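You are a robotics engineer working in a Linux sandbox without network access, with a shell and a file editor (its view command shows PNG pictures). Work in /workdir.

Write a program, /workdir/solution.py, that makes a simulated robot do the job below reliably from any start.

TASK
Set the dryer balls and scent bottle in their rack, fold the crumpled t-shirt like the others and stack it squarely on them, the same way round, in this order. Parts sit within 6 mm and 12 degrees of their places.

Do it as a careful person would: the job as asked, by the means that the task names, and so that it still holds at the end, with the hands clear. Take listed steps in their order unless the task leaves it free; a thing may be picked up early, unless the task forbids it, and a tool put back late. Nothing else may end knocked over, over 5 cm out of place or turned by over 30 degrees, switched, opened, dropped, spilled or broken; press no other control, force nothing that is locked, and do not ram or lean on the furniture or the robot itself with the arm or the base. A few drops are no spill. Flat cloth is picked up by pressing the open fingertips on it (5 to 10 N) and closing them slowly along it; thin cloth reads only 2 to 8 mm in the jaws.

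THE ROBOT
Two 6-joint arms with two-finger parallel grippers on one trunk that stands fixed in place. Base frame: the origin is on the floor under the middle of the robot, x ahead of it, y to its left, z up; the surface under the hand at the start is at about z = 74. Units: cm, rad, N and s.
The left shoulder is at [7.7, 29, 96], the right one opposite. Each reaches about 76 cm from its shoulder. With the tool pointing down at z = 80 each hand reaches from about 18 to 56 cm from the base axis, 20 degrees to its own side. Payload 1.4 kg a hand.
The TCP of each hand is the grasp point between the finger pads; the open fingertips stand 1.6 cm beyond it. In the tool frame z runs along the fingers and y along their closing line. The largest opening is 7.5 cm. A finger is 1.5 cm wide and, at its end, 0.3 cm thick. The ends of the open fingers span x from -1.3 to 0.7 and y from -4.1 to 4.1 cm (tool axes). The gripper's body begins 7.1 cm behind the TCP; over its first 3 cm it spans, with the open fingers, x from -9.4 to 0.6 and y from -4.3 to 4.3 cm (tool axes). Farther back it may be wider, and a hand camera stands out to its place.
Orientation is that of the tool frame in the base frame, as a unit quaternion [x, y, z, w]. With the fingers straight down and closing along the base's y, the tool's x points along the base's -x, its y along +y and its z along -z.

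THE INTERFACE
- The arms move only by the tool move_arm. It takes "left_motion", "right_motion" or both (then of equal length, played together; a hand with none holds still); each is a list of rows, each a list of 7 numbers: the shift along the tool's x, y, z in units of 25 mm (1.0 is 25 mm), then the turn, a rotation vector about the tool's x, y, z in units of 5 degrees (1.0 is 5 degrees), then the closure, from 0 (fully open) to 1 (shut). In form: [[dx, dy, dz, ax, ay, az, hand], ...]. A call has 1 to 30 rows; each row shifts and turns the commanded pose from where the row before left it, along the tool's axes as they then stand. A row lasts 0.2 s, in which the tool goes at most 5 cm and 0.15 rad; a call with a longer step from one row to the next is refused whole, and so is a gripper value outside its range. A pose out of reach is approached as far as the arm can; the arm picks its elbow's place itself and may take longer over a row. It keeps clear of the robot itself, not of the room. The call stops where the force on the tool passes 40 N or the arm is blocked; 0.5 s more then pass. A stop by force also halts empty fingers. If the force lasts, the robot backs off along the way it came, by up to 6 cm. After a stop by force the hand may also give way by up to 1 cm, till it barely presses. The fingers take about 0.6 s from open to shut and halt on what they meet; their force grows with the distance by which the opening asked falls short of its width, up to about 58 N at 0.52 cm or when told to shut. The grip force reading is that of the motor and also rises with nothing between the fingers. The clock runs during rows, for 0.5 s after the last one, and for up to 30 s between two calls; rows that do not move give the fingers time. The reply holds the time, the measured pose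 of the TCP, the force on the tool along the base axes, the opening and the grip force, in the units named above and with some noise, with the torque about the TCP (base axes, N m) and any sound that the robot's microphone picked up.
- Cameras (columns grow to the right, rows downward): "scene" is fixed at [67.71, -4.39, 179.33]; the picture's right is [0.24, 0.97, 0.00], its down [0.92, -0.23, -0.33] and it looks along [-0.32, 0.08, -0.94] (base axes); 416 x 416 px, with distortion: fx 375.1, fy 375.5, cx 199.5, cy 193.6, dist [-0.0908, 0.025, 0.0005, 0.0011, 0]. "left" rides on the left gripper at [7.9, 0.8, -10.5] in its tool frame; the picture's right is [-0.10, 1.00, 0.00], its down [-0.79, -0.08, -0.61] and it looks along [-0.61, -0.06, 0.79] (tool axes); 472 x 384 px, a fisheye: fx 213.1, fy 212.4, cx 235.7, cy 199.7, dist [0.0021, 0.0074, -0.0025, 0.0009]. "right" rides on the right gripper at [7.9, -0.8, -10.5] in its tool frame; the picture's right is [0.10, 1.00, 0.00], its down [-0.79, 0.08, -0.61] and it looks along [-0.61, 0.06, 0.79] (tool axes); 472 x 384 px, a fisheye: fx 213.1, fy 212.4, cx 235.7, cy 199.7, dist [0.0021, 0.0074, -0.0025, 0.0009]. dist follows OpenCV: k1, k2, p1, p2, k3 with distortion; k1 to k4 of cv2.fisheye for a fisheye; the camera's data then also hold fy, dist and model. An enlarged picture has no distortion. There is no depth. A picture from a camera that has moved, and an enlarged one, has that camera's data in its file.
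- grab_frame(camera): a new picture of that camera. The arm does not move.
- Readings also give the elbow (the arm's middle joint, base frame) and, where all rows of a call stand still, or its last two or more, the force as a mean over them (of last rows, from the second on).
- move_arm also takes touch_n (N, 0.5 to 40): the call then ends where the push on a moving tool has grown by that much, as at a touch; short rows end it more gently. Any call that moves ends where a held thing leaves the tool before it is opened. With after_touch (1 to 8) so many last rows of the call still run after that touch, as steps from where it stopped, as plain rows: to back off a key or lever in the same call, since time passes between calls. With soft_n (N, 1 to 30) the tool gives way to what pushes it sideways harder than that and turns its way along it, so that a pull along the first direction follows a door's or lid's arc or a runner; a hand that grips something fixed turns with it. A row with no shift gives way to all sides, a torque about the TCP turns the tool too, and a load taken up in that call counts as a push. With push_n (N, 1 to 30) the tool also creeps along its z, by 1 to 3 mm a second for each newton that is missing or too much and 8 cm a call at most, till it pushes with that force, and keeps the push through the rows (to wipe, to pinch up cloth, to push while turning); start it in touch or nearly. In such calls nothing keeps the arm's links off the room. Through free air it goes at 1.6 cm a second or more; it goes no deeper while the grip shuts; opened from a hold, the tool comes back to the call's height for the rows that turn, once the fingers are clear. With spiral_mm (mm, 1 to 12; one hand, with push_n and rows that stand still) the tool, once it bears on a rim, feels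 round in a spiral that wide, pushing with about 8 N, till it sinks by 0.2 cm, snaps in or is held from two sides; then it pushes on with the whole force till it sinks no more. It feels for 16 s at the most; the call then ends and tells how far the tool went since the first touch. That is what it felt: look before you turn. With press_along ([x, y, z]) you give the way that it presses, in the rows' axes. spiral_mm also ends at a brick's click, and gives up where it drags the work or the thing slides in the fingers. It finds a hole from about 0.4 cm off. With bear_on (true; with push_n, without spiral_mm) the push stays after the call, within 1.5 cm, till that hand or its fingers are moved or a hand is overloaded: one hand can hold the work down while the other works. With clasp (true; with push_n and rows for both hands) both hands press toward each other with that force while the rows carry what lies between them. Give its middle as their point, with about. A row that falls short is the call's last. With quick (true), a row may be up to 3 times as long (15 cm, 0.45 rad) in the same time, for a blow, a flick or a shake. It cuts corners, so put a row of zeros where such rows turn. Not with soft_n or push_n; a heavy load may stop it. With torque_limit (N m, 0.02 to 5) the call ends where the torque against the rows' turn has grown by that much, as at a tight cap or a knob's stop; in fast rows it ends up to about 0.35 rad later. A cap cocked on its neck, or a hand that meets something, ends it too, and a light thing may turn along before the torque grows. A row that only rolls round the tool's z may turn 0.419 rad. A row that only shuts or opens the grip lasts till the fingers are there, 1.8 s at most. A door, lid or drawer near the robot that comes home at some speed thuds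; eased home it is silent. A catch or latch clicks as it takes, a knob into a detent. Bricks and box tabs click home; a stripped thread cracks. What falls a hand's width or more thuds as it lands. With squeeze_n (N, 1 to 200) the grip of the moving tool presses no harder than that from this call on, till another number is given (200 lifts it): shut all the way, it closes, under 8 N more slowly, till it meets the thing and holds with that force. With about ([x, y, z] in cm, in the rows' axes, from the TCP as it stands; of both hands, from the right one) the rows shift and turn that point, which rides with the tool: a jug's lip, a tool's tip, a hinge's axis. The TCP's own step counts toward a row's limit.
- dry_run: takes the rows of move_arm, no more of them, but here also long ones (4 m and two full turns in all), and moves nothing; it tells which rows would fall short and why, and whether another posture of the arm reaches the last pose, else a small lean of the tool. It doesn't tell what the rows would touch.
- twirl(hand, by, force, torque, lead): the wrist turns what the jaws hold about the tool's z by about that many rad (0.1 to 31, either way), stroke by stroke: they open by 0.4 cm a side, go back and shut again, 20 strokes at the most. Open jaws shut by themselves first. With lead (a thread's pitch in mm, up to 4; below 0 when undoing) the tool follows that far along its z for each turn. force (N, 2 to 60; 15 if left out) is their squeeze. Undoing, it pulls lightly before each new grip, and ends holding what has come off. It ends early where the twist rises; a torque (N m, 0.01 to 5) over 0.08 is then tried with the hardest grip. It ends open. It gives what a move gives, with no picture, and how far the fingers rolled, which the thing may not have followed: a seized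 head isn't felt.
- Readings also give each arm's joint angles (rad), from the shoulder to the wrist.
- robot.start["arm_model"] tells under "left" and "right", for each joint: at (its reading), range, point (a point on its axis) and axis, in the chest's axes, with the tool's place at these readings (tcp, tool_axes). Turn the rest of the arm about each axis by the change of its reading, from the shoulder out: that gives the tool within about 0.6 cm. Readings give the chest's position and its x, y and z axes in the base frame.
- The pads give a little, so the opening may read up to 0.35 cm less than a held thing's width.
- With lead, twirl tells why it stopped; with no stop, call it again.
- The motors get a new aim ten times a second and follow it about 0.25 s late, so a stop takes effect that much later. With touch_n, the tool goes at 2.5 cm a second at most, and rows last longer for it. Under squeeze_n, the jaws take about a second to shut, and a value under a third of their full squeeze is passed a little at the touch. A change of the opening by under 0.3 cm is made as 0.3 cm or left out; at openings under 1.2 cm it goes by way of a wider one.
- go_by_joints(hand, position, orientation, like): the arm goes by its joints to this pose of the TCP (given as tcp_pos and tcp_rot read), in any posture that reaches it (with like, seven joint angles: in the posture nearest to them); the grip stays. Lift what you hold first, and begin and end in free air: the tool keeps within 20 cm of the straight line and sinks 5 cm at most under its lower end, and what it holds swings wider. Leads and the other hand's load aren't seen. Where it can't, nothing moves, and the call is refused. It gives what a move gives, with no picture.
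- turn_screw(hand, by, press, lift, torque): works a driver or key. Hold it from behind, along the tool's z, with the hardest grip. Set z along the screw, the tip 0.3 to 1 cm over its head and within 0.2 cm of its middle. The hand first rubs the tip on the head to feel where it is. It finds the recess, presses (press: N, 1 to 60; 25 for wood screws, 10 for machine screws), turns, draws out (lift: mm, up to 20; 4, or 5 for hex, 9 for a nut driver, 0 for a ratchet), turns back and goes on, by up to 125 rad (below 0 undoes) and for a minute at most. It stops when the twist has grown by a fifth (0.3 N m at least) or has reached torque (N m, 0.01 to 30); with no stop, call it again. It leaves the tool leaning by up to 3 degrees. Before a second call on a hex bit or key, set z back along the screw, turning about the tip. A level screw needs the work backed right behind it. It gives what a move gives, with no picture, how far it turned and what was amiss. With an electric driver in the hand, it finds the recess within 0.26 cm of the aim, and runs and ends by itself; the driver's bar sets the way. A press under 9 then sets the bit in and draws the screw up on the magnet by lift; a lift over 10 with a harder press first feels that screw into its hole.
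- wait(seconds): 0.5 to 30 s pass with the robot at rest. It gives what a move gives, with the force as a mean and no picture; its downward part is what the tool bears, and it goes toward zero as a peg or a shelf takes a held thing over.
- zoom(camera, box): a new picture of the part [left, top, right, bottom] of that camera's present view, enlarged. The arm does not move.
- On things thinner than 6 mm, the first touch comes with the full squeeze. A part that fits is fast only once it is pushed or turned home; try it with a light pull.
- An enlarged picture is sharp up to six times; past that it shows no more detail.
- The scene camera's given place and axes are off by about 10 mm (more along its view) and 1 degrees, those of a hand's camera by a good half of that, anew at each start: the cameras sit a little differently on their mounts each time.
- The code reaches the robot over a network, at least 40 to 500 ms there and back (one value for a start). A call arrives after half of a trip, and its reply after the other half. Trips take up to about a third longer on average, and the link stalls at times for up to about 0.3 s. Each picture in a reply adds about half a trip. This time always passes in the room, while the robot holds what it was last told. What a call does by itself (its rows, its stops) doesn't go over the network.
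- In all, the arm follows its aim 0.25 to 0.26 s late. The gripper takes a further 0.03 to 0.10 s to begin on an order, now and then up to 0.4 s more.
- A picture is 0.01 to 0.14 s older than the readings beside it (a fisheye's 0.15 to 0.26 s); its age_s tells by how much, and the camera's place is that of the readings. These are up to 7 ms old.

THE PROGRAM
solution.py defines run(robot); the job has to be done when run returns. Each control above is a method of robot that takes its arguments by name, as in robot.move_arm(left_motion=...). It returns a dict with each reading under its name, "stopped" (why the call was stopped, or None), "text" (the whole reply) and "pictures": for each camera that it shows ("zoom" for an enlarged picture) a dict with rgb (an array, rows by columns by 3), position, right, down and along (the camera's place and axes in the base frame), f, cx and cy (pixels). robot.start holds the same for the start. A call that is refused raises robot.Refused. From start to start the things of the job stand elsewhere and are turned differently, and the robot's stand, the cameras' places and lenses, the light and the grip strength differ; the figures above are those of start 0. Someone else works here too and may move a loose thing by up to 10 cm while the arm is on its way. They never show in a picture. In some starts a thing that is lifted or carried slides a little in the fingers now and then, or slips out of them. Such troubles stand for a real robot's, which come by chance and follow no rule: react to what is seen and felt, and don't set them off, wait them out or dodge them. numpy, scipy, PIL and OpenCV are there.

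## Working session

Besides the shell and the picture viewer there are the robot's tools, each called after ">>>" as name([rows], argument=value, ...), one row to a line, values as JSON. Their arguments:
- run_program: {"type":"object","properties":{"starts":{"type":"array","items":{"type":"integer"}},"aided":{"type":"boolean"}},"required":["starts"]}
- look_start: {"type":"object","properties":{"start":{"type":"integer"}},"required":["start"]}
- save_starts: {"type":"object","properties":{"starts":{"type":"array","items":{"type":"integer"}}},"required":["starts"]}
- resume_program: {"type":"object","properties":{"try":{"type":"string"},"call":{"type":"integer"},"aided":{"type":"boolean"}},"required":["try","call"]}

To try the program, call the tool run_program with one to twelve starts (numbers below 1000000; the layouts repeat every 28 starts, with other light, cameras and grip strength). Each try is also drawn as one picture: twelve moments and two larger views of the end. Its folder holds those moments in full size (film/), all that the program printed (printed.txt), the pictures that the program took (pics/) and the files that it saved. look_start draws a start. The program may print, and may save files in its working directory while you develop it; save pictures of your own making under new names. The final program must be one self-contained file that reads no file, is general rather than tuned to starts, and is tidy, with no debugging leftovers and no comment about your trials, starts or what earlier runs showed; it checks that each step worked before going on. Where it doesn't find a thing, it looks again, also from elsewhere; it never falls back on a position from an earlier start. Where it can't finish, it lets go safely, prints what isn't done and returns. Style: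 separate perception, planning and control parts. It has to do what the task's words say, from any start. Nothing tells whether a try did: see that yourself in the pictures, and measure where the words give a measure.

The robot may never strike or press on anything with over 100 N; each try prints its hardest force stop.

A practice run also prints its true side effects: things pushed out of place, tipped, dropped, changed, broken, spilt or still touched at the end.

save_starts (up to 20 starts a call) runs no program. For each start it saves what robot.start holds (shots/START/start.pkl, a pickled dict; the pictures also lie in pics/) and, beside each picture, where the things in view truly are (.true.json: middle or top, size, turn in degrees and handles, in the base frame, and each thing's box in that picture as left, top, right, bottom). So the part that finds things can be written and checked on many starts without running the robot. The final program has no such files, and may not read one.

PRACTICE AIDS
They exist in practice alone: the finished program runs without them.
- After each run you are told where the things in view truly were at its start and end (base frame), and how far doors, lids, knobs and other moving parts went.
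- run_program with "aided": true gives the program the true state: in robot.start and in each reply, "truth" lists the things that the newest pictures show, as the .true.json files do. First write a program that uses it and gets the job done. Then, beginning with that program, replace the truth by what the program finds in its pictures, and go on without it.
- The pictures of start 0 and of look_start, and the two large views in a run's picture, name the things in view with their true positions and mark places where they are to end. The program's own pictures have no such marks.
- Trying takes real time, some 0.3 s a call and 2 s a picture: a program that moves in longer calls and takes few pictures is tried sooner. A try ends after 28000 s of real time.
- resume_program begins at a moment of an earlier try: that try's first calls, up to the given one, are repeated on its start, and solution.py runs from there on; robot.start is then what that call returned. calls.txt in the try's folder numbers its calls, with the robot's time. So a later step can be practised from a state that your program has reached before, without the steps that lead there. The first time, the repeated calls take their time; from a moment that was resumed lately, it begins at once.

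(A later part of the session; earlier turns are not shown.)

>>> run_program(starts=[0,1,3,5,7,9,13,16,17,19,22,24], aided=true)

```text
start 0: the program ran to its end; ended at 1081 s after 728 calls; force stops 2, the hardest at 40 N; side effects: db tee is still touched; picture: runs/056_start0/film.png
truly, at the start (base frame, cm): wooden ball rack middle [43.7, 32.5, 74.9], turned 52.0 degrees; wool dryer ball middle [33.1, 14.4, 76.6], turned 109.0 degrees; wool dryer ball middle [34.1, -15.7, 76.6], turned -49.0 degrees; wool dryer ball middle [44.7, 9.2, 76.6], turned 97.0 degrees; wool dryer ball middle [67.0, 13.1, 76.6], turned 160.0 degrees; wool dryer ball middle [34.4, 4.3, 76.6], turned -27.0 degrees; wool dryer ball middle [32.4, -31.6, 76.6], turned 64.0 degrees; scent bottle middle [36.9, -5.1, 77.2], turned -6.0 degrees; teal t-shirt middle [52.2, -14.0, 76.2], its own corners (two of the hem, then the upper outer ends) [[47.1, -16.4, 74.3], [52.6, -13.4, 74.2], [55.4, -20.2, 74.1], [47.8, -2.5, 74.1]], the middle of its top edge [56.7, -10.5, 74.2], 22% lying open
truly, at the end (base frame, cm): wooden ball rack middle [43.7, 32.5, 74.9], turned 52.0 degrees; wool dryer ball middle [52.4, 29.8, 77.5], turned 110.0 degrees; wool dryer ball middle [43.3, 28.6, 77.5], turned -29.0 degrees; wool dryer ball middle [47.4, 34.0, 77.5], turned 71.0 degrees; wool dryer ball middle [38.2, 32.7, 77.4], turned 117.0 degrees; wool dryer ball middle [48.3, 24.7, 77.5], turned 77.0 degrees; wool dryer ball middle [42.2, 37.9, 77.5], turned 167.0 degrees; scent bottle middle [35.9, 38.8, 77.7], turned 61.0 degrees; teal t-shirt middle [57.9, -6.8, 74.7], its own corners (two of the hem, then the upper outer ends) [[43.1, 10.3, 74.2], [38.4, -13.6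, 74.7], [60.6, -26.9, 74.4], [58.5, 10.6, 74.3]], the middle of its top edge [63.5, -14.2, 75.1], 71% lying open; folded teal t-shirt middle [56.0, -53.5, 75.0], turned -93.0 degrees; folded teal t-shirt middle [56.2, -53.7, 77.1], turned -91.0 degrees
Racking a ball: the ball has gone.
Spreading the shirt: the arm was stopped in row 3 (right hand): the force on the tool passed its limit at 40 N (the readings are from after the stop).
Spreading the shirt: the arm fell short of a pose.
Clearing the table: the arm fell short of a pose.
Clearing the table: the arm fell short of a pose.
Folding the shirt in half: the left hand holds no cloth.
Folding the shirt in half: the left hand holds no cloth.
Folding the shirt anew: it does not lie stretched out.
Spreading the shirt: the right hand holds no cloth.
CRASH TimeoutError('cap') [('shift', 1583), ('move', 1565), ('_send', 1548), ('call', 2692)]

start 1: the program ran to its end; ended at 634 s after 443 calls; force stops 0; side effects: none; picture: runs/056_start1/film.png
truly, at the start (base frame, cm): wooden ball rack middle [59.0, 29.1, 74.9], turned 78.0 degrees; wool dryer ball middle [48.3, 6.1, 76.6], turned -13.0 degrees; wool dryer ball middle [33.5, -2.9, 76.6], turned -130.0 degrees; wool dryer ball middle [61.0, 9.6, 76.6], turned -63.0 degrees; wool dryer ball middle [42.5, -3.1, 76.6], turned 58.0 degrees; wool dryer ball middle [42.2, -13.2, 76.6], turned -74.0 degrees; wool dryer ball middle [44.7, -23.3, 76.6], turned -38.0 degrees; scent bottle middle [55.1, -32.2, 77.2], turned -172.0 degrees; teal t-shirt middle [61.8, -19.5, 76.2], its own corners (two of the hem, then the upper outer ends) [[56.6, -21.4, 74.3], [62.2, -18.9, 74.2], [64.6, -25.9, 74.1], [58.3, -7.7, 74.2]], the middle of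 its top edge [66.6, -16.3, 74.2], 22% lying open; folded teal t-shirt middle [52.1, -48.0, 77.1], turned -82.0 degrees; folded teal t-shirt middle [52.1, -47.1, 75.0], turned -84.0 degrees
truly, at the end (base frame, cm): wooden ball rack middle [59.0, 29.1, 74.9], turned 78.0 degrees; wool dryer ball middle [61.6, 31.9, 77.5], turned 17.0 degrees; wool dryer ball middle [68.0, 30.5, 77.5], turned -93.0 degrees; wool dryer ball middle [55.4, 33.2, 77.5], turned -35.0 degrees; wool dryer ball middle [66.6, 24.1, 77.5], turned 130.0 degrees; wool dryer ball middle [53.9, 26.8, 77.5], turned -75.0 degrees; wool dryer ball middle [60.2, 25.4, 77.5], turned 86.0 degrees; scent bottle middle [49.3, 31.2, 77.7], turned -144.0 degrees; teal t-shirt middle [53.5, -48.2, 79.6], its own corners (two of the hem, then the upper outer ends) [[62.5, -49.0, 78.6], [58.0, -50.1, 79.7], [54.9, -48.4, 79.7], [52.6, -47.1, 79.6]], the middle of its top edge [64.8, -47.3, 78.4], 24% lying open; folded teal t-shirt middle [52.1, -48.0, 77.1], turned -82.0 degrees; folded teal t-shirt middle [52.1, -47.1, 75.0], turned -84.0 degrees; wooden tray middle [50.0, 73.0, 75.1], turned -90.0 degrees
Racking a bottle: the bottle does not stand in its socket.
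Racking a bottle: the fallen bottle is out of reach.
Racking a ball: the ball is not where it was.
Racking a bottle: the fallen bottle is out of reach.
Racking a bottle: the fallen bottle is out of reach.
Racking a bottle: the fallen bottle is out of reach.
Folding the shirt in half: the arm was stopped in row 2 (left hand): the held thing left the tool.
Not done: the bottle not in the rack

start 3: the program ran to its end; ended at 1083 s after 785 calls; force stops 3, the hardest at 41 N; side effects: none; picture: runs/056_start3/film.png
truly, at the start (base frame, cm): wooden ball rack middle [47.7, 28.1, 74.9], turned -123.0 degrees; wool dryer ball middle [45.4, 7.5, 76.6], turned 142.0 degrees; wool dryer ball middle [40.4, -10.7, 76.6], turned -173.0 degrees; wool dryer ball middle [57.7, 3.4, 76.6], turned 76.0 degrees; wool dryer ball middle [34.9, 5.4, 76.6], turned 11.0 degrees; wool dryer ball middle [42.3, -29.7, 76.6], turned 165.0 degrees; wool dryer ball middle [35.7, -19.8, 76.6], turned -127.0 degrees; scent bottle middle [42.5, -20.4, 77.2], turned 17.0 degrees; teal t-shirt middle [61.4, -20.5, 76.2], its own corners (two of the hem, then the upper outer ends) [[56.8, -23.6, 74.3], [61.7, -19.8, 74.2], [65.6, -26.1, 74.1], [55.3, -9.8, 74.2]], the middle of its top edge [65.4, -16.3, 74.2], 22% lying open
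truly, at the end (base frame, cm): wooden ball rack middle [42.6, 29.7, 74.9], turned -130.0 degrees; wool dryer ball middle [43.9, 24.2, 77.5], turned 75.0 degrees; wool dryer ball middle [43.3, 33.4, 77.5], turned -159.0 degrees; wool dryer ball middle [34.0, 32.7, 77.6], turned 73.0 degrees; wool dryer ball middle [48.1, 29.2, 77.5], turned 105.0 degrees; wool dryer ball middle [38.9, 28.5, 77.5], turned -148.0 degrees; wool dryer ball middle [38.3, 37.6, 77.5], turned -94.0 degrees; scent bottle middle [50.3, 23.2, 77.7], turned 75.0 degrees; teal t-shirt middle [52.0, -6.2, 74.7], its own corners (two of the hem, then the upper outer ends) [[62.5, 6.0, 75.3], [66.8, -21.7, 76.6], [38.7, -22.1, 77.4], [43.8, 16.3, 74.6]], the middle of its top edge [33.8, -4.9, 74.4], 77% lying open; folded teal t-shirt middle [60.9, -53.4, 77.1], turned -106.0 degrees; folded teal t-shirt middle [60.7, -53.0, 75.0], turned -109.0 degrees
Spreading the shirt: the arm was stopped in row 1 (left hand): the force on the tool passed its limit at 41 N (the readings are from after the stop).
Spreading the shirt: the left hand holds no cloth.
Spreading the shirt: the arm was stopped in row 3 (right hand): the force on the tool passed its limit at 40 N (the readings are from after the stop).
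Spreading the shirt: the left hand holds no cloth.
Spreading the shirt: the arm was stopped in row 2 (left hand): the force on the tool passed its limit at 40 N (the readings are from after the stop).
CRASH TimeoutError('cap') [('travel', 1587), ('move', 1565), ('_send', 1548), ('call', 2692)]

start 5: the program ran to its end; ended at 1081 s after 722 calls; force stops 0; side effects: db tee is still touched; picture: runs/056_start5/film.png
truly, at the start (base frame, cm): wooden ball rack middle [40.8, 1.0, 74.9], turned 98.0 degrees; wool dryer ball middle [60.7, -14.8, 76.6], turned 80.0 degrees; wool dryer ball middle [46.1, -15.7, 76.6], turned -77.0 degrees; wool dryer ball middle [60.9, -5.5, 76.6], turned 21.0 degrees; wool dryer ball middle [32.1, -14.6, 76.6], turned -140.0 degrees; wool dryer ball middle [30.6, -25.5, 76.6], turned -121.0 degrees; wool dryer ball middle [36.9, -48.0, 76.6], turned 153.0 degrees; scent bottle middle [37.9, -36.6, 77.2], turned -31.0 degrees; teal t-shirt middle [52.2, -34.0, 76.2], its own corners (two of the hem, then the upper outer ends) [[47.1, -36.3, 74.3], [52.6, -33.4, 74.2], [55.4, -40.2, 74.1], [47.8, -22.5, 74.1]], the middle of its top edge [56.7, -30.5, 74.2], 22% lying open; wooden tray middle [45.0, 53.0, 75.1], turned -90.0 degrees
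truly, at the end (base frame, cm): wooden ball rack middle [40.8, 1.0, 74.9], turned 98.0 degrees; wool dryer ball middle [42.3, 4.6, 77.5], turned -170.0 degrees; wool dryer ball middle [43.3, -2.0, 77.5], turned 20.0 degrees; wool dryer ball middle [35.9, 3.7, 77.5], turned 86.0 degrees; wool dryer ball middle [49.7, -1.1, 77.5], turned -135.0 degrees; wool dryer ball middle [36.8, -2.9, 77.6], turned -56.0 degrees; wool dryer ball middle [48.8, 5.5, 77.5], turned 164.0 degrees; scent bottle middle [30.8, -0.4, 77.7], turned 22.0 degrees; teal t-shirt middle [45.2, -26.8, 74.7], its own corners (two of the hem, then the upper outer ends) [[23.2, -13.6, 72.5], [29.8, -39.8, 74.2], [61.9, -41.7, 74.9], [53.1, -4.4, 75.8]], the middle of its top edge [51.0, -29.1, 74.6], 70% lying open; folded teal t-shirt middle [47.4, -74.0, 75.0], turned -120.0 degrees; folded teal t-shirt middle [47.6, -74.9, 77.1], turned -117.0 degrees
Racking a ball: the ball is not where it was.
Folding the shirt in half: the left hand holds no cloth.
Folding the shirt in half: the left hand holds no cloth.
Folding the shirt anew: not square.
Spreading the shirt: the left hand holds no cloth.
CRASH TimeoutError('cap') [('shift', 1583), ('move', 1565), ('_send', 1548), ('call', 2692)]

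start 7: the program ran to its end; ended at 1092 s after 760 calls; force stops 2, the hardest at 40 N; side effects: none; picture: runs/056_start7/film.png
truly, at the start (base frame, cm): wooden ball rack middle [58.3, 23.9, 74.9], turned 109.0 degrees; wool dryer ball middle [29.5, 8.9, 76.6], turned -100.0 degrees; wool dryer ball middle [41.9, 3.8, 76.6], turned -153.0 degrees; wool dryer ball middle [52.7, -0.5, 76.6], turned -169.0 degrees; wool dryer ball middle [35.9, -4.8, 76.6], turned 31.0 degrees; wool dryer ball middle [22.0, -7.3, 76.6], turned 46.0 degrees; wool dryer ball middle [27.9, -15.9, 76.6], turned -156.0 degrees; scent bottle middle [44.9, -31.1, 77.2], turned 112.0 degrees; teal t-shirt middle [47.2, -19.0, 76.2], its own corners (two of the hem, then the upper outer ends) [[42.1, -21.4, 74.3], [47.6, -18.4, 74.2], [50.4, -25.2, 74.1], [42.8, -7.5, 74.1]], the middle of its top edge [51.7, -15.5, 74.2], 22% lying open; folded teal t-shirt middle [39.1, -48.4, 77.1], turned -74.0 degrees; folded teal t-shirt middle [39.0, -47.6, 75.0], turned -76.0 degrees
truly, at the end (base frame, cm): wooden ball rack middle [58.3, 23.9, 74.9], turned 109.0 degrees; wool dryer ball middle [65.3, 29.7, 77.5], turned -48.0 degrees; wool dryer ball middle [61.3, 21.5, 77.5], turned -17.0 degrees; wool dryer ball middle [59.1, 27.6, 77.5], turned -81.0 degrees; wool dryer ball middle [67.3, 23.5, 77.5], turned 79.0 degrees; wool dryer ball middle [52.9, 25.6, 77.5], turned 121.0 degrees; wool dryer ball middle [55.0, 19.4, 77.5], turned -77.0 degrees; scent bottle middle [48.9, 20.8, 77.7], turned 10.0 degrees; teal t-shirt middle [47.8, -2.4, 74.7], its own corners (two of the hem, then the upper outer ends) [[69.1, 11.3, 74.9], [68.9, -15.8, 74.8],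 [38.3, -23.6, 75.5], [46.0, 13.7, 74.2]], the middle of its top edge [28.5, -0.6, 74.2], 79% lying open; folded teal t-shirt middle [39.0, -47.6, 75.0], turned -76.0 degrees; folded teal t-shirt middle [39.1, -48.4, 77.1], turned -74.0 degrees
Racking a bottle: nothing is held: the left hand reads 0.0 cm.
Racking a bottle: the bottle has gone.
Racking a ball: the ball is not where it was.
Folding the shirt in half: the left hand holds no cloth.
Folding the shirt in half: the left hand holds no cloth.
Folding the shirt anew: it does not lie stretched out.
Spreading the shirt: the arm fell short of a pose.
Spreading the shirt: the left hand holds no cloth.
Spreading the shirt: the left hand holds no cloth.
Spreading the shirt: the right hand holds no cloth.
Spreading the shirt: the arm was stopped in row 22 (right hand): the force on the tool passed its limit at 40 N (the readings are from after the stop).
Spreading the shirt: the left hand holds no cloth.
CRASH TimeoutError('cap') [('travel', 1587), ('move', 1565), ('_send', 1548), ('call', 2692)]

start 9: the program ran to its end; ended at 1081 s after 649 calls; force stops 0; side effects: db tee is still touched; picture: runs/056_start9/film.png
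truly, at the start (base frame, cm): wooden ball rack middle [48.6, 32.5, 74.9], turned 97.0 degrees; wool dryer ball middle [20.8, 21.3, 76.6], turned -18.0 degrees; wool dryer ball middle [44.4, 19.1, 76.6], turned 96.0 degrees; wool dryer ball middle [44.3, 9.4, 76.6], turned -158.0 degrees; wool dryer ball middle [32.7, 13.1, 76.6], turned -149.0 degrees; wool dryer ball middle [25.0, -1.1, 76.6], turned -71.0 degrees; wool dryer ball middle [28.9, -16.2, 76.6], turned -179.0 degrees; scent bottle middle [35.7, -23.2, 77.2], turned 116.0 degrees; teal t-shirt middle [45.9, -11.9, 76.2], its own corners (two of the hem, then the upper outer ends) [[40.5, -13.1, 74.3], [46.4, -11.4, 74.2], [47.8, -18.6, 74.1], [43.9, 0.3, 74.2]], the middle of its top edge [51.1, -9.3, 74.2], 22% lying open; folded teal t-shirt middle [36.5, -42.1, 77.1], turned -94.0 degrees; folded teal t-shirt middle [36.4, -42.2, 75.0], turned -97.0 degrees
truly, at the end (base frame, cm): wooden ball rack middle [48.6, 32.5, 74.9], turned 97.0 degrees; wool dryer ball middle [43.2, 35.6, 78.0], turned 17.0 degrees; wool dryer ball middle [56.5, 36.9, 77.5], turned 16.0 degrees; wool dryer ball middle [50.9, 29.4, 77.5], turned -121.0 degrees; wool dryer ball middle [57.5, 30.3, 77.5], turned 146.0 degrees; wool dryer ball middle [44.6, 28.4, 77.6], turned -24.0 degrees; wool dryer ball middle [50.2, 36.0, 77.5], turned -105.0 degrees; scent bottle middle [43.2, 31.9, 77.0], turned -89.0 degrees; teal t-shirt middle [55.7, -3.8, 74.9], its own corners (two of the hem, then the upper outer ends) [[44.9, -1.6, 74.8], [64.2, 14.0, 74.2], [41.4, 11.4, 74.5], [66.7, -14.3, 74.4]], the middle of its top edge [45.0, -13.3, 74.2], 56% lying open; folded teal t-shirt middle [36.4, -42.2, 75.0], turned -97.0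 degrees; folded teal t-shirt middle [36.5, -42.1, 77.1], turned -94.0 degrees
Racking a bottle: the fallen bottle is not where it was.
Racking a bottle: the fallen bottle is not where it was.
Racking a bottle: nothing is held: the left hand reads 0.0 cm.
Racking a bottle: the bottle has gone.
Racking a bottle: the fallen bottle is out of reach.
Spreading the shirt: the arm was stopped in row 7 (right hand): the held thing left the tool.
Spreading the shirt: the arm was stopped in row 2 (right hand): the arm was blocked.
CRASH TimeoutError('cap') [('shift', 1583), ('move', 1565), ('_send', 1548), ('call', 2692)]

start 13: the program ran to its end; ended at 1081 s after 781 calls; force stops 1, the hardest at 40 N; side effects: db tee is still touched; picture: runs/056_start13/film.png
truly, at the start (base frame, cm): wooden ball rack middle [42.6, 21.8, 74.9], turned -177.0 degrees; wool dryer ball middle [63.8, 6.7, 76.6], turned 173.0 degrees; wool dryer ball middle [47.9, -2.9, 76.6], turned 65.0 degrees; wool dryer ball middle [55.6, 6.9, 76.6], turned 171.0 degrees; wool dryer ball middle [37.2, -1.8, 76.6], turned -54.0 degrees; wool dryer ball middle [35.6, -11.1, 76.6], turned -157.0 degrees; wool dryer ball middle [33.3, -32.2, 76.6], turned -127.0 degrees; scent bottle middle [42.7, -30.8, 77.2], turned -17.0 degrees; teal t-shirt middle [54.9, -22.7, 76.2], its own corners (two of the hem, then the upper outer ends) [[50.0, -25.5, 74.3], [55.2, -22.1, 74.2], [58.7, -28.6, 74.1], [49.5, -11.7, 74.2]], the middle of its top edge [59.1, -18.8, 74.2], 22% lying open
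truly, at the end (base frame, cm): wooden ball rack middle [41.9, 22.2, 74.9], turned 180.0 degrees; wool dryer ball middle [38.7, 30.7, 77.5], turned -127.0 degrees; wool dryer ball middle [45.2, 30.6, 77.5], turned 16.0 degrees; wool dryer ball middle [38.5, 17.7, 77.5], turned -133.0 degrees; wool dryer ball middle [45.2, 17.7, 77.5], turned 4.0 degrees; wool dryer ball middle [45.2, 24.1, 77.5], turned 173.0 degrees; wool dryer ball middle [38.6, 24.2, 77.5], turned 6.0 degrees; scent bottle middle [41.9, 12.1, 77.7], turned 26.0 degrees; teal t-shirt middle [31.5, -18.1, 96.3], its own corners (two of the hem, then the upper outer ends) [[28.7, -2.4, 115.2], [29.9, -31.0, 115.9], [30.5, -33.9, 83.9], [32.2, 1.7, 83.5]], the middle of its top edge [29.9, -20.7, 76.5], 15% lying open
Folding the shirt in half: the left hand holds no cloth.
Folding the shirt anew: it does not lie stretched out.
Spreading the shirt: the arm fell short of a pose.
Letting the shirt go: the arm fell short of a pose.
Spreading the shirt: the left hand holds no cloth.
CRASH TimeoutError('cap') [('carry', 2329), ('move', 1565), ('_send', 1548), ('call', 2692)]

start 16: the program ran to its end; ended at 1083 s after 780 calls; force stops 3, the hardest at 40 N; side effects: db tee is still touched; picture: runs/056_start16/film.png
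truly, at the start (base frame, cm): wooden ball rack middle [57.4, 24.6, 74.9], turned 143.0 degrees; wool dryer ball middle [35.6, 13.0, 76.6], turned -27.0 degrees; wool dryer ball middle [45.4, 3.7, 76.6], turned -10.0 degrees; wool dryer ball middle [54.1, 0.6, 76.6], turned 0.0 degrees; wool dryer ball middle [40.2, -9.1, 76.6], turned 179.0 degrees; wool dryer ball middle [37.9, -19.6, 76.6], turned -74.0 degrees; wool dryer ball middle [39.7, -34.5, 76.6], turned 126.0 degrees; scent bottle middle [58.3, -32.7, 77.2], turned 75.0 degrees; teal t-shirt middle [60.5, -19.5, 76.2], its own corners (two of the hem, then the upper outer ends) [[55.2, -21.3, 74.3], [60.9, -18.9, 74.2], [63.1, -26.0, 74.1], [57.3, -7.6, 74.2]], the middle of its top edge [65.4, -16.4, 74.2], 22% lying open; wooden tray middle [50.0, 68.0, 75.1], turned -90.0 degrees
truly, at the end (base frame, cm): wooden ball rack middle [56.5, 26.3, 74.9], turned 135.0 degrees; wool dryer ball middle [64.8, 29.9, 77.5], turned -25.0 degrees; wool dryer ball middle [60.1, 25.4, 77.4], turned 60.0 degrees; wool dryer ball middle [55.6, 20.8, 77.5], turned 57.0 degrees; wool dryer ball middle [60.1, 34.6, 77.4], turned -161.0 degrees; wool dryer ball middle [51.0, 25.5, 77.5], turned -88.0 degrees; wool dryer ball middle [55.6, 30.1, 77.5], turned 139.0 degrees; scent bottle middle [49.5, 19.2, 77.7], turned 137.0 degrees; teal t-shirt middle [54.1, -12.6, 74.7], its own corners (two of the hem, then the upper outer ends) [[37.3, 4.5, 74.3], [35.1, -24.6, 75.3], [66.6, -36.4, 75.2], [64.6, 1.3, 74.6]], the middle of its top edge [54.4, -15.8, 74.2], 71% lying open; folded teal t-shirt middle [56.1, -56.4, 75.0], turned -82.0 degrees; folded teal t-shirt middle [56.2, -57.4, 77.1], turned -80.0 degrees
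Racking a bottle: the bottle is not where it was.
Racking a bottle: the fallen bottle is not where it was.
Racking a ball: the ball is not where it was.
Racking a bottle: the fallen bottle is not where it was.
Racking a bottle: the bottle does not go into its socket.
Spreading the shirt: the shirt does not lie where it did.
Spreading the shirt: the shirt does not lie where it did.
Spreading the shirt: the arm was stopped in row 2 (left hand): the force on the tool passed its limit at 40 N (the readings are from after the stop).
Spreading the shirt: the arm was stopped in row 2 (left hand): the force on the tool passed its limit at 40 N (the readings are from after the stop).
Spreading the shirt: the shirt does not lie where it did.
Spreading the shirt: the shirt does not lie where it did.
CRASH TimeoutError('cap') [('shut', 1624), ('set_opening', 1621), ('_send', 1548), ('call', 2692)]

start 17: the program ran to its end; ended at 1080 s after 759 calls; force stops 0; side effects: db tee is still touched; picture: runs/056_start17/film.png
truly, at the start (base frame, cm): wooden ball rack middle [40.1, 35.1, 74.9], turned 6.0 degrees; wool dryer ball middle [23.3, 11.6, 76.6], turned -63.0 degrees; wool dryer ball middle [54.4, 8.4, 76.6], turned 20.0 degrees; wool dryer ball middle [44.4, 6.1, 76.6], turned 93.0 degrees; wool dryer ball middle [36.7, 7.1, 76.6], turned -159.0 degrees; wool dryer ball middle [52.4, 16.7, 76.6], turned -1.0 degrees; wool dryer ball middle [25.1, -26.0, 76.6], turned -169.0 degrees; scent bottle middle [30.8, -19.4, 77.2], turned 15.0 degrees; teal t-shirt middle [40.4, -12.6, 76.2], its own corners (two of the hem, then the upper outer ends) [[35.2, -14.6, 74.3], [40.9, -12.0, 74.2], [43.3, -18.9, 74.1], [36.8, -0.8, 74.2]], the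 middle of its top edge [45.2, -9.3, 74.2], 22% lying open; folded teal t-shirt middle [46.7, -38.1, 77.1], turned -121.0 degrees; folded teal t-shirt middle [46.5, -37.3, 75.0], turned -124.0 degrees
truly, at the end (base frame, cm): wooden ball rack middle [40.1, 35.1, 74.9], turned 6.0 degrees; wool dryer ball middle [37.7, 26.3, 77.5], turned 7.0 degrees; wool dryer ball middle [36.3, 39.2, 77.5], turned 32.0 degrees; wool dryer ball middle [43.0, 39.8, 77.5], turned 122.0 degrees; wool dryer ball middle [44.3, 26.9, 77.5], turned -127.0 degrees; wool dryer ball middle [43.6, 33.4, 77.5], turned -39.0 degrees; wool dryer ball middle [37.1, 32.8, 77.6], turned -69.0 degrees; scent bottle middle [39.2, 45.1, 77.7], turned 110.0 degrees; teal t-shirt middle [55.8, -3.6, 75.2], its own corners (two of the hem, then the upper outer ends) [[69.1, 18.6, 74.5], [49.2, 14.3, 74.2], [43.9, -19.6, 74.8], [48.0, -10.4, 76.5]], the middle of its top edge [67.2, -20.6, 75.1], 55% lying open; folded teal t-shirt middle [46.5, -37.3, 75.0], turned -124.0 degrees; folded teal t-shirt middle [46.7, -38.1, 77.1], turned -121.0 degrees
Spreading the shirt: the left hand holds no cloth.
Folding the shirt anew: it could not be spread out.
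CRASH TimeoutError('cap') [('shut', 1624), ('set_opening', 1621), ('_send', 1548), ('call', 2692)]

start 19: the program ran to its end; ended at 1081 s after 739 calls; force stops 0; side effects: db tee is still touched; picture: runs/056_start19/film.png
truly, at the start (base frame, cm): wooden ball rack middle [40.7, 21.9, 74.9], turned -77.0 degrees; wool dryer ball middle [31.9, 7.6, 76.6], turned -157.0 degrees; wool dryer ball middle [64.4, 5.3, 76.6], turned 178.0 degrees; wool dryer ball middle [49.8, -2.6, 76.6], turned 28.0 degrees; wool dryer ball middle [40.2, 6.8, 76.6], turned 7.0 degrees; wool dryer ball middle [30.2, -18.5, 76.6], turned -179.0 degrees; wool dryer ball middle [37.0, -2.8, 76.6], turned -80.0 degrees; scent bottle middle [29.5, -8.0, 77.2], turned 150.0 degrees; teal t-shirt middle [45.6, -22.1, 76.2], its own corners (two of the hem, then the upper outer ends) [[41.0, -25.1, 74.3], [45.9, -21.5, 74.2], [49.8, -27.8, 74.1], [39.6, -11.4, 74.1]], the middle of its top edge [49.6, -18.0, 74.2], 22% lying open; folded teal t-shirt middle [43.5, -47.9, 77.1], turned -65.0 degrees; folded teal t-shirt middle [43.1, -47.8, 75.0], turned -67.0 degrees
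truly, at the end (base frame, cm): wooden ball rack middle [38.7, 21.9, 74.9], turned -75.0 degrees; wool dryer ball middle [42.3, 26.3, 77.5], turned -44.0 degrees; wool dryer ball middle [29.7, 23.0, 77.5], turned 112.0 degrees; wool dryer ball middle [31.4, 16.6, 77.6], turned 89.0 degrees; wool dryer ball middle [43.9, 20.0, 77.5], turned 84.0 degrees; wool dryer ball middle [36.1, 24.7, 77.5], turned -72.0 degrees; wool dryer ball middle [37.6, 18.2, 77.5], turned -26.0 degrees; scent bottle middle [48.5, 24.5, 77.7], turned -155.0 degrees; teal t-shirt middle [49.7, -11.7, 74.6], its own corners (two of the hem, then the upper outer ends) [[38.6, 10.8, 74.2], [66.1, 7.0, 74.4], [68.9, -27.4, 74.9], [39.4, -13.4, 74.1]], the middle of its top edge [44.4, -29.1, 74.3], 84% lying open; folded teal t-shirt middle [43.5, -47.9, 77.1], turned -65.0 degrees; folded teal t-shirt middle [43.1, -47.8, 75.0], turned -67.0 degrees
Racking a bottle: the bottle does not go into its socket.
Folding the shirt anew: it could not be spread out.
CRASH TimeoutError('cap') [('shut', 1624), ('set_opening', 1621), ('_send', 1548), ('call', 2692)]

start 22: the program ran to its end; ended at 1095 s after 718 calls; force stops 0; side effects: none; picture: runs/056_start22/film.png
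truly, at the start (base frame, cm): wooden ball rack middle [34.9, 36.3, 74.9], turned -57.0 degrees; wool dryer ball middle [35.3, 17.1, 76.6], turned 146.0 degrees; wool dryer ball middle [45.0, 18.6, 76.6], turned 114.0 degrees; wool dryer ball middle [55.8, 10.1, 76.6], turned 120.0 degrees; wool dryer ball middle [34.0, -18.4, 76.6], turned 70.0 degrees; wool dryer ball middle [25.8, 4.8, 76.6], turned 4.0 degrees; wool dryer ball middle [18.7, -3.3, 76.6], turned 85.0 degrees; scent bottle middle [26.9, -7.5, 77.2], turned 39.0 degrees; teal t-shirt middle [42.2, -4.0, 76.2], its own corners (two of the hem, then the upper outer ends) [[37.1, -6.3, 74.3], [42.6, -3.4, 74.2], [45.4, -10.2, 74.1], [37.8, 7.5, 74.1]], the middle of its top edge [46.7, -0.5, 74.2], 22% lying open; folded teal t-shirt middle [41.8, -36.8, 77.1], turned -105.0 degrees; folded teal t-shirt middle [41.6, -36.5, 75.0], turned -108.0 degrees
truly, at the end (base frame, cm): wooden ball rack middle [34.9, 36.3, 74.9], turned -57.0 degrees; wool dryer ball middle [40.5, 36.0, 77.5], turned -131.0 degrees; wool dryer ball middle [37.0, 41.5, 77.5], turned -105.0 degrees; wool dryer ball middle [31.5, 38.0, 77.6], turned 170.0 degrees; wool dryer ball middle [29.6, 29.0, 77.5], turned 162.0 degrees; wool dryer ball middle [34.9, 32.4, 77.5], turned 90.0 degrees; wool dryer ball middle [16.9, -7.0, 76.5], turned 155.0 degrees; scent bottle middle [43.4, 41.7, 77.7], turned 126.0 degrees; teal t-shirt middle [51.2, 5.7, 75.1], its own corners (two of the hem, then the upper outer ends) [[39.2, -14.9, 74.3], [66.0, -12.7, 74.4], [62.8, 15.1, 76.7], [38.6, 10.9, 74.5]], the middle of its top edge [44.5, 18.4, 74.3], 73% lying open; folded teal t-shirt middle [41.6, -36.5, 75.0], turned -108.0 degrees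; folded teal t-shirt middle [41.8, -36.8, 77.1], turned -105.0 degrees
Racking a ball: the arm fell short of a pose.
Clearing the table: the arm fell short of a pose.
Racking a ball: the arm fell short of a pose.
Clearing the table: the arm fell short of a pose.
Racking a ball: the arm fell short of a pose.
Racking a ball: the arm fell short of a pose.
Clearing the table: the arm fell short of a pose.
Racking a ball: the arm fell short of a pose.
Racking a ball: the arm fell short of a pose.
Racking a ball: the arm fell short of a pose.
Racking a ball: the arm fell short of a pose.
Clearing the table: the arm fell short of a pose.
Racking a ball: the arm fell short of a pose.
Clearing the table: the arm fell short of a pose.
Spreading the shirt: the shirt does not lie where it did.
Spreading the shirt: the shirt does not lie where it did.
CRASH TimeoutError('cap') [('travel', 1587), ('move', 1565), ('_send', 1548), ('call', 2692)]

start 24: the program ran to its end; ended at 585 s after 466 calls; force stops 1, the hardest at 40 N; side effects: none; picture: runs/056_start24/film.png
truly, at the start (base frame, cm): wooden ball rack middle [34.3, 36.9, 74.9], turned -68.0 degrees; wool dryer ball middle [45.2, 6.9, 76.6], turned 29.0 degrees; wool dryer ball middle [35.5, 10.7, 76.6], turned -26.0 degrees; wool dryer ball middle [26.5, 10.3, 76.6], turned -39.0 degrees; wool dryer ball middle [32.1, 20.9, 76.6], turned -134.0 degrees; wool dryer ball middle [25.6, -5.6, 76.6], turned -92.0 degrees; wool dryer ball middle [20.8, -26.5, 76.6], turned -162.0 degrees; scent bottle middle [28.6, -22.2, 77.2], turned -128.0 degrees; teal t-shirt middle [40.7, -11.9, 76.2], its own corners (two of the hem, then the upper outer ends) [[35.6, -14.0, 74.3], [41.2, -11.4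, 74.2], [43.7, -18.3, 74.1], [36.8, -0.3, 74.2]], the middle of its top edge [45.5, -8.6, 74.2], 22% lying open
truly, at the end (base frame, cm): wooden ball rack middle [34.3, 36.9, 74.9], turned -68.0 degrees; wool dryer ball middle [37.2, 41.5, 77.5], turned 125.0 degrees; wool dryer ball middle [33.6, 33.1, 77.5], turned 24.0 degrees; wool dryer ball middle [31.2, 39.3, 77.5], turned 78.0 degrees; wool dryer ball middle [39.7, 35.5, 77.5], turned -93.0 degrees; wool dryer ball middle [27.5, 30.7, 77.5], turned 1.0 degrees; wool dryer ball middle [25.2, 36.9, 77.6], turned -129.0 degrees; scent bottle middle [48.6, -15.6, 75.2], turned -170.0 degrees; teal t-shirt middle [41.7, -45.3, 79.5], its own corners (two of the hem, then the upper outer ends) [[48.3, -40.4, 78.8], [49.3, -47.2, 79.6], [42.8, -54.7, 79.1], [33.0, -37.4, 77.5]], the middle of its top edge [54.1, -40.6, 78.3], 31% lying open; folded teal t-shirt middle [44.1, -45.0, 77.1], turned -68.0 degrees; folded teal t-shirt middle [43.9, -44.7, 75.0], turned -71.0 degrees; wooden tray middle [35.0, 78.0, 75.1], turned -90.0 degrees
Racking a bottle: the bottle is not where it was.
Racking a bottle: the bottle is not where it was.
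Racking a bottle: the fallen bottle is out of reach.
Racking a bottle: the bottle is out of reach.
Racking a bottle: the bottle is not where it was.
Spreading the shirt: the arm was stopped in row 4 (right hand): the force on the tool passed its limit at 40 N (the readings are from after the stop).
Not done: the bottle not in the rack
```

```bash
cd /workdir; ls; wc -l src/*.py; ls dev; cat dev/c.sh; cat dev/r.sh; cat dev/build.sh; nproc
```

```text
__pycache__
dev
pics
runs
shots
solution.py
src
start0
view
   221 src/a_head.py
   467 src/b_see.py
   272 src/b_see_cloth.py
    43 src/c_eyes.py
   236 src/d_plan.py
   264 src/e_plan_cloth.py
   156 src/f_control.py
   544 src/g_job.py
   461 src/h_fold.py
    13 src/z_run.py
  2677 total
build.sh
c.sh
cam.py
d1.py
ds.pkl
ds.py
e1.py
e2.py
e3.py
ed.py
judge.py
kin.py
last.sh
lay.py
lib.py
m.py
mk.sh
mock.py
p1.py
p2.py
p3.py
p4.py
p5.py
p6.py
p7.py
r.sh
resume.sh
show.py
spy.py
st.py
strips.py
t1.py
t10.py
t11.py
t12.py
t13.py
t14.py
t15.py
t16.py
t17.py
t18.py
t19.py
t2.py
t20.py
t21.py
t22.py
t23.py
t24.py
t25.py
t26.py
t27.py
t28.py
t29.py
t3.py
t30.py
t31.py
t32.py
t33.py
t34.py
t35.py
t36.py
t37.py
t38.py
t39.py
t4.py
t5.py
t6.py
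t7.py
t8.py
t9.py
t_tip.py
v.py
x1.py
x_arc.py
x_balls.py
x_base.py
x_bottle.py
x_fall.py
x_half2.py
x_half3.py
x_lay2.py
x_pile.py
x_press.py
x_probe.py
x_probe2.py
x_probe3.py
x_resume.py
x_side.py
x_strip.py
x_two.py
#!/bin/bash
# c.sh run/start [pattern to drop] : the cloth part of a log, short
sed -n '/ shirt \[/,$p' /workdir/runs/${1/\//_start}/log.txt | grep -vE "${2:-carried|site|sight|press|miss}" | sed -E 's/array\(//g; s/\]\),/]/g; s/ +/ /g; s/np.float64//g; s/ top [0-9.]+ wall [0-9]+//; s/'"'"'//g' | cut -c1-${3:-190}
#!/bin/bash
# r.sh run pattern: greps the logs of a run
for d in /workdir/runs/$1_start*; do echo "== ${d##*start}"; grep -E "$2" $d/log.txt | cut -c1-${3:-170}; done
#!/bin/bash
# build.sh [extra dev files]: concatenates the source parts into solution.py
cd /workdir; cat src/*.py $(for f in "$@"; do echo dev/$f; done) > solution.py; python3 -m py_compile solution.py; date
2
```

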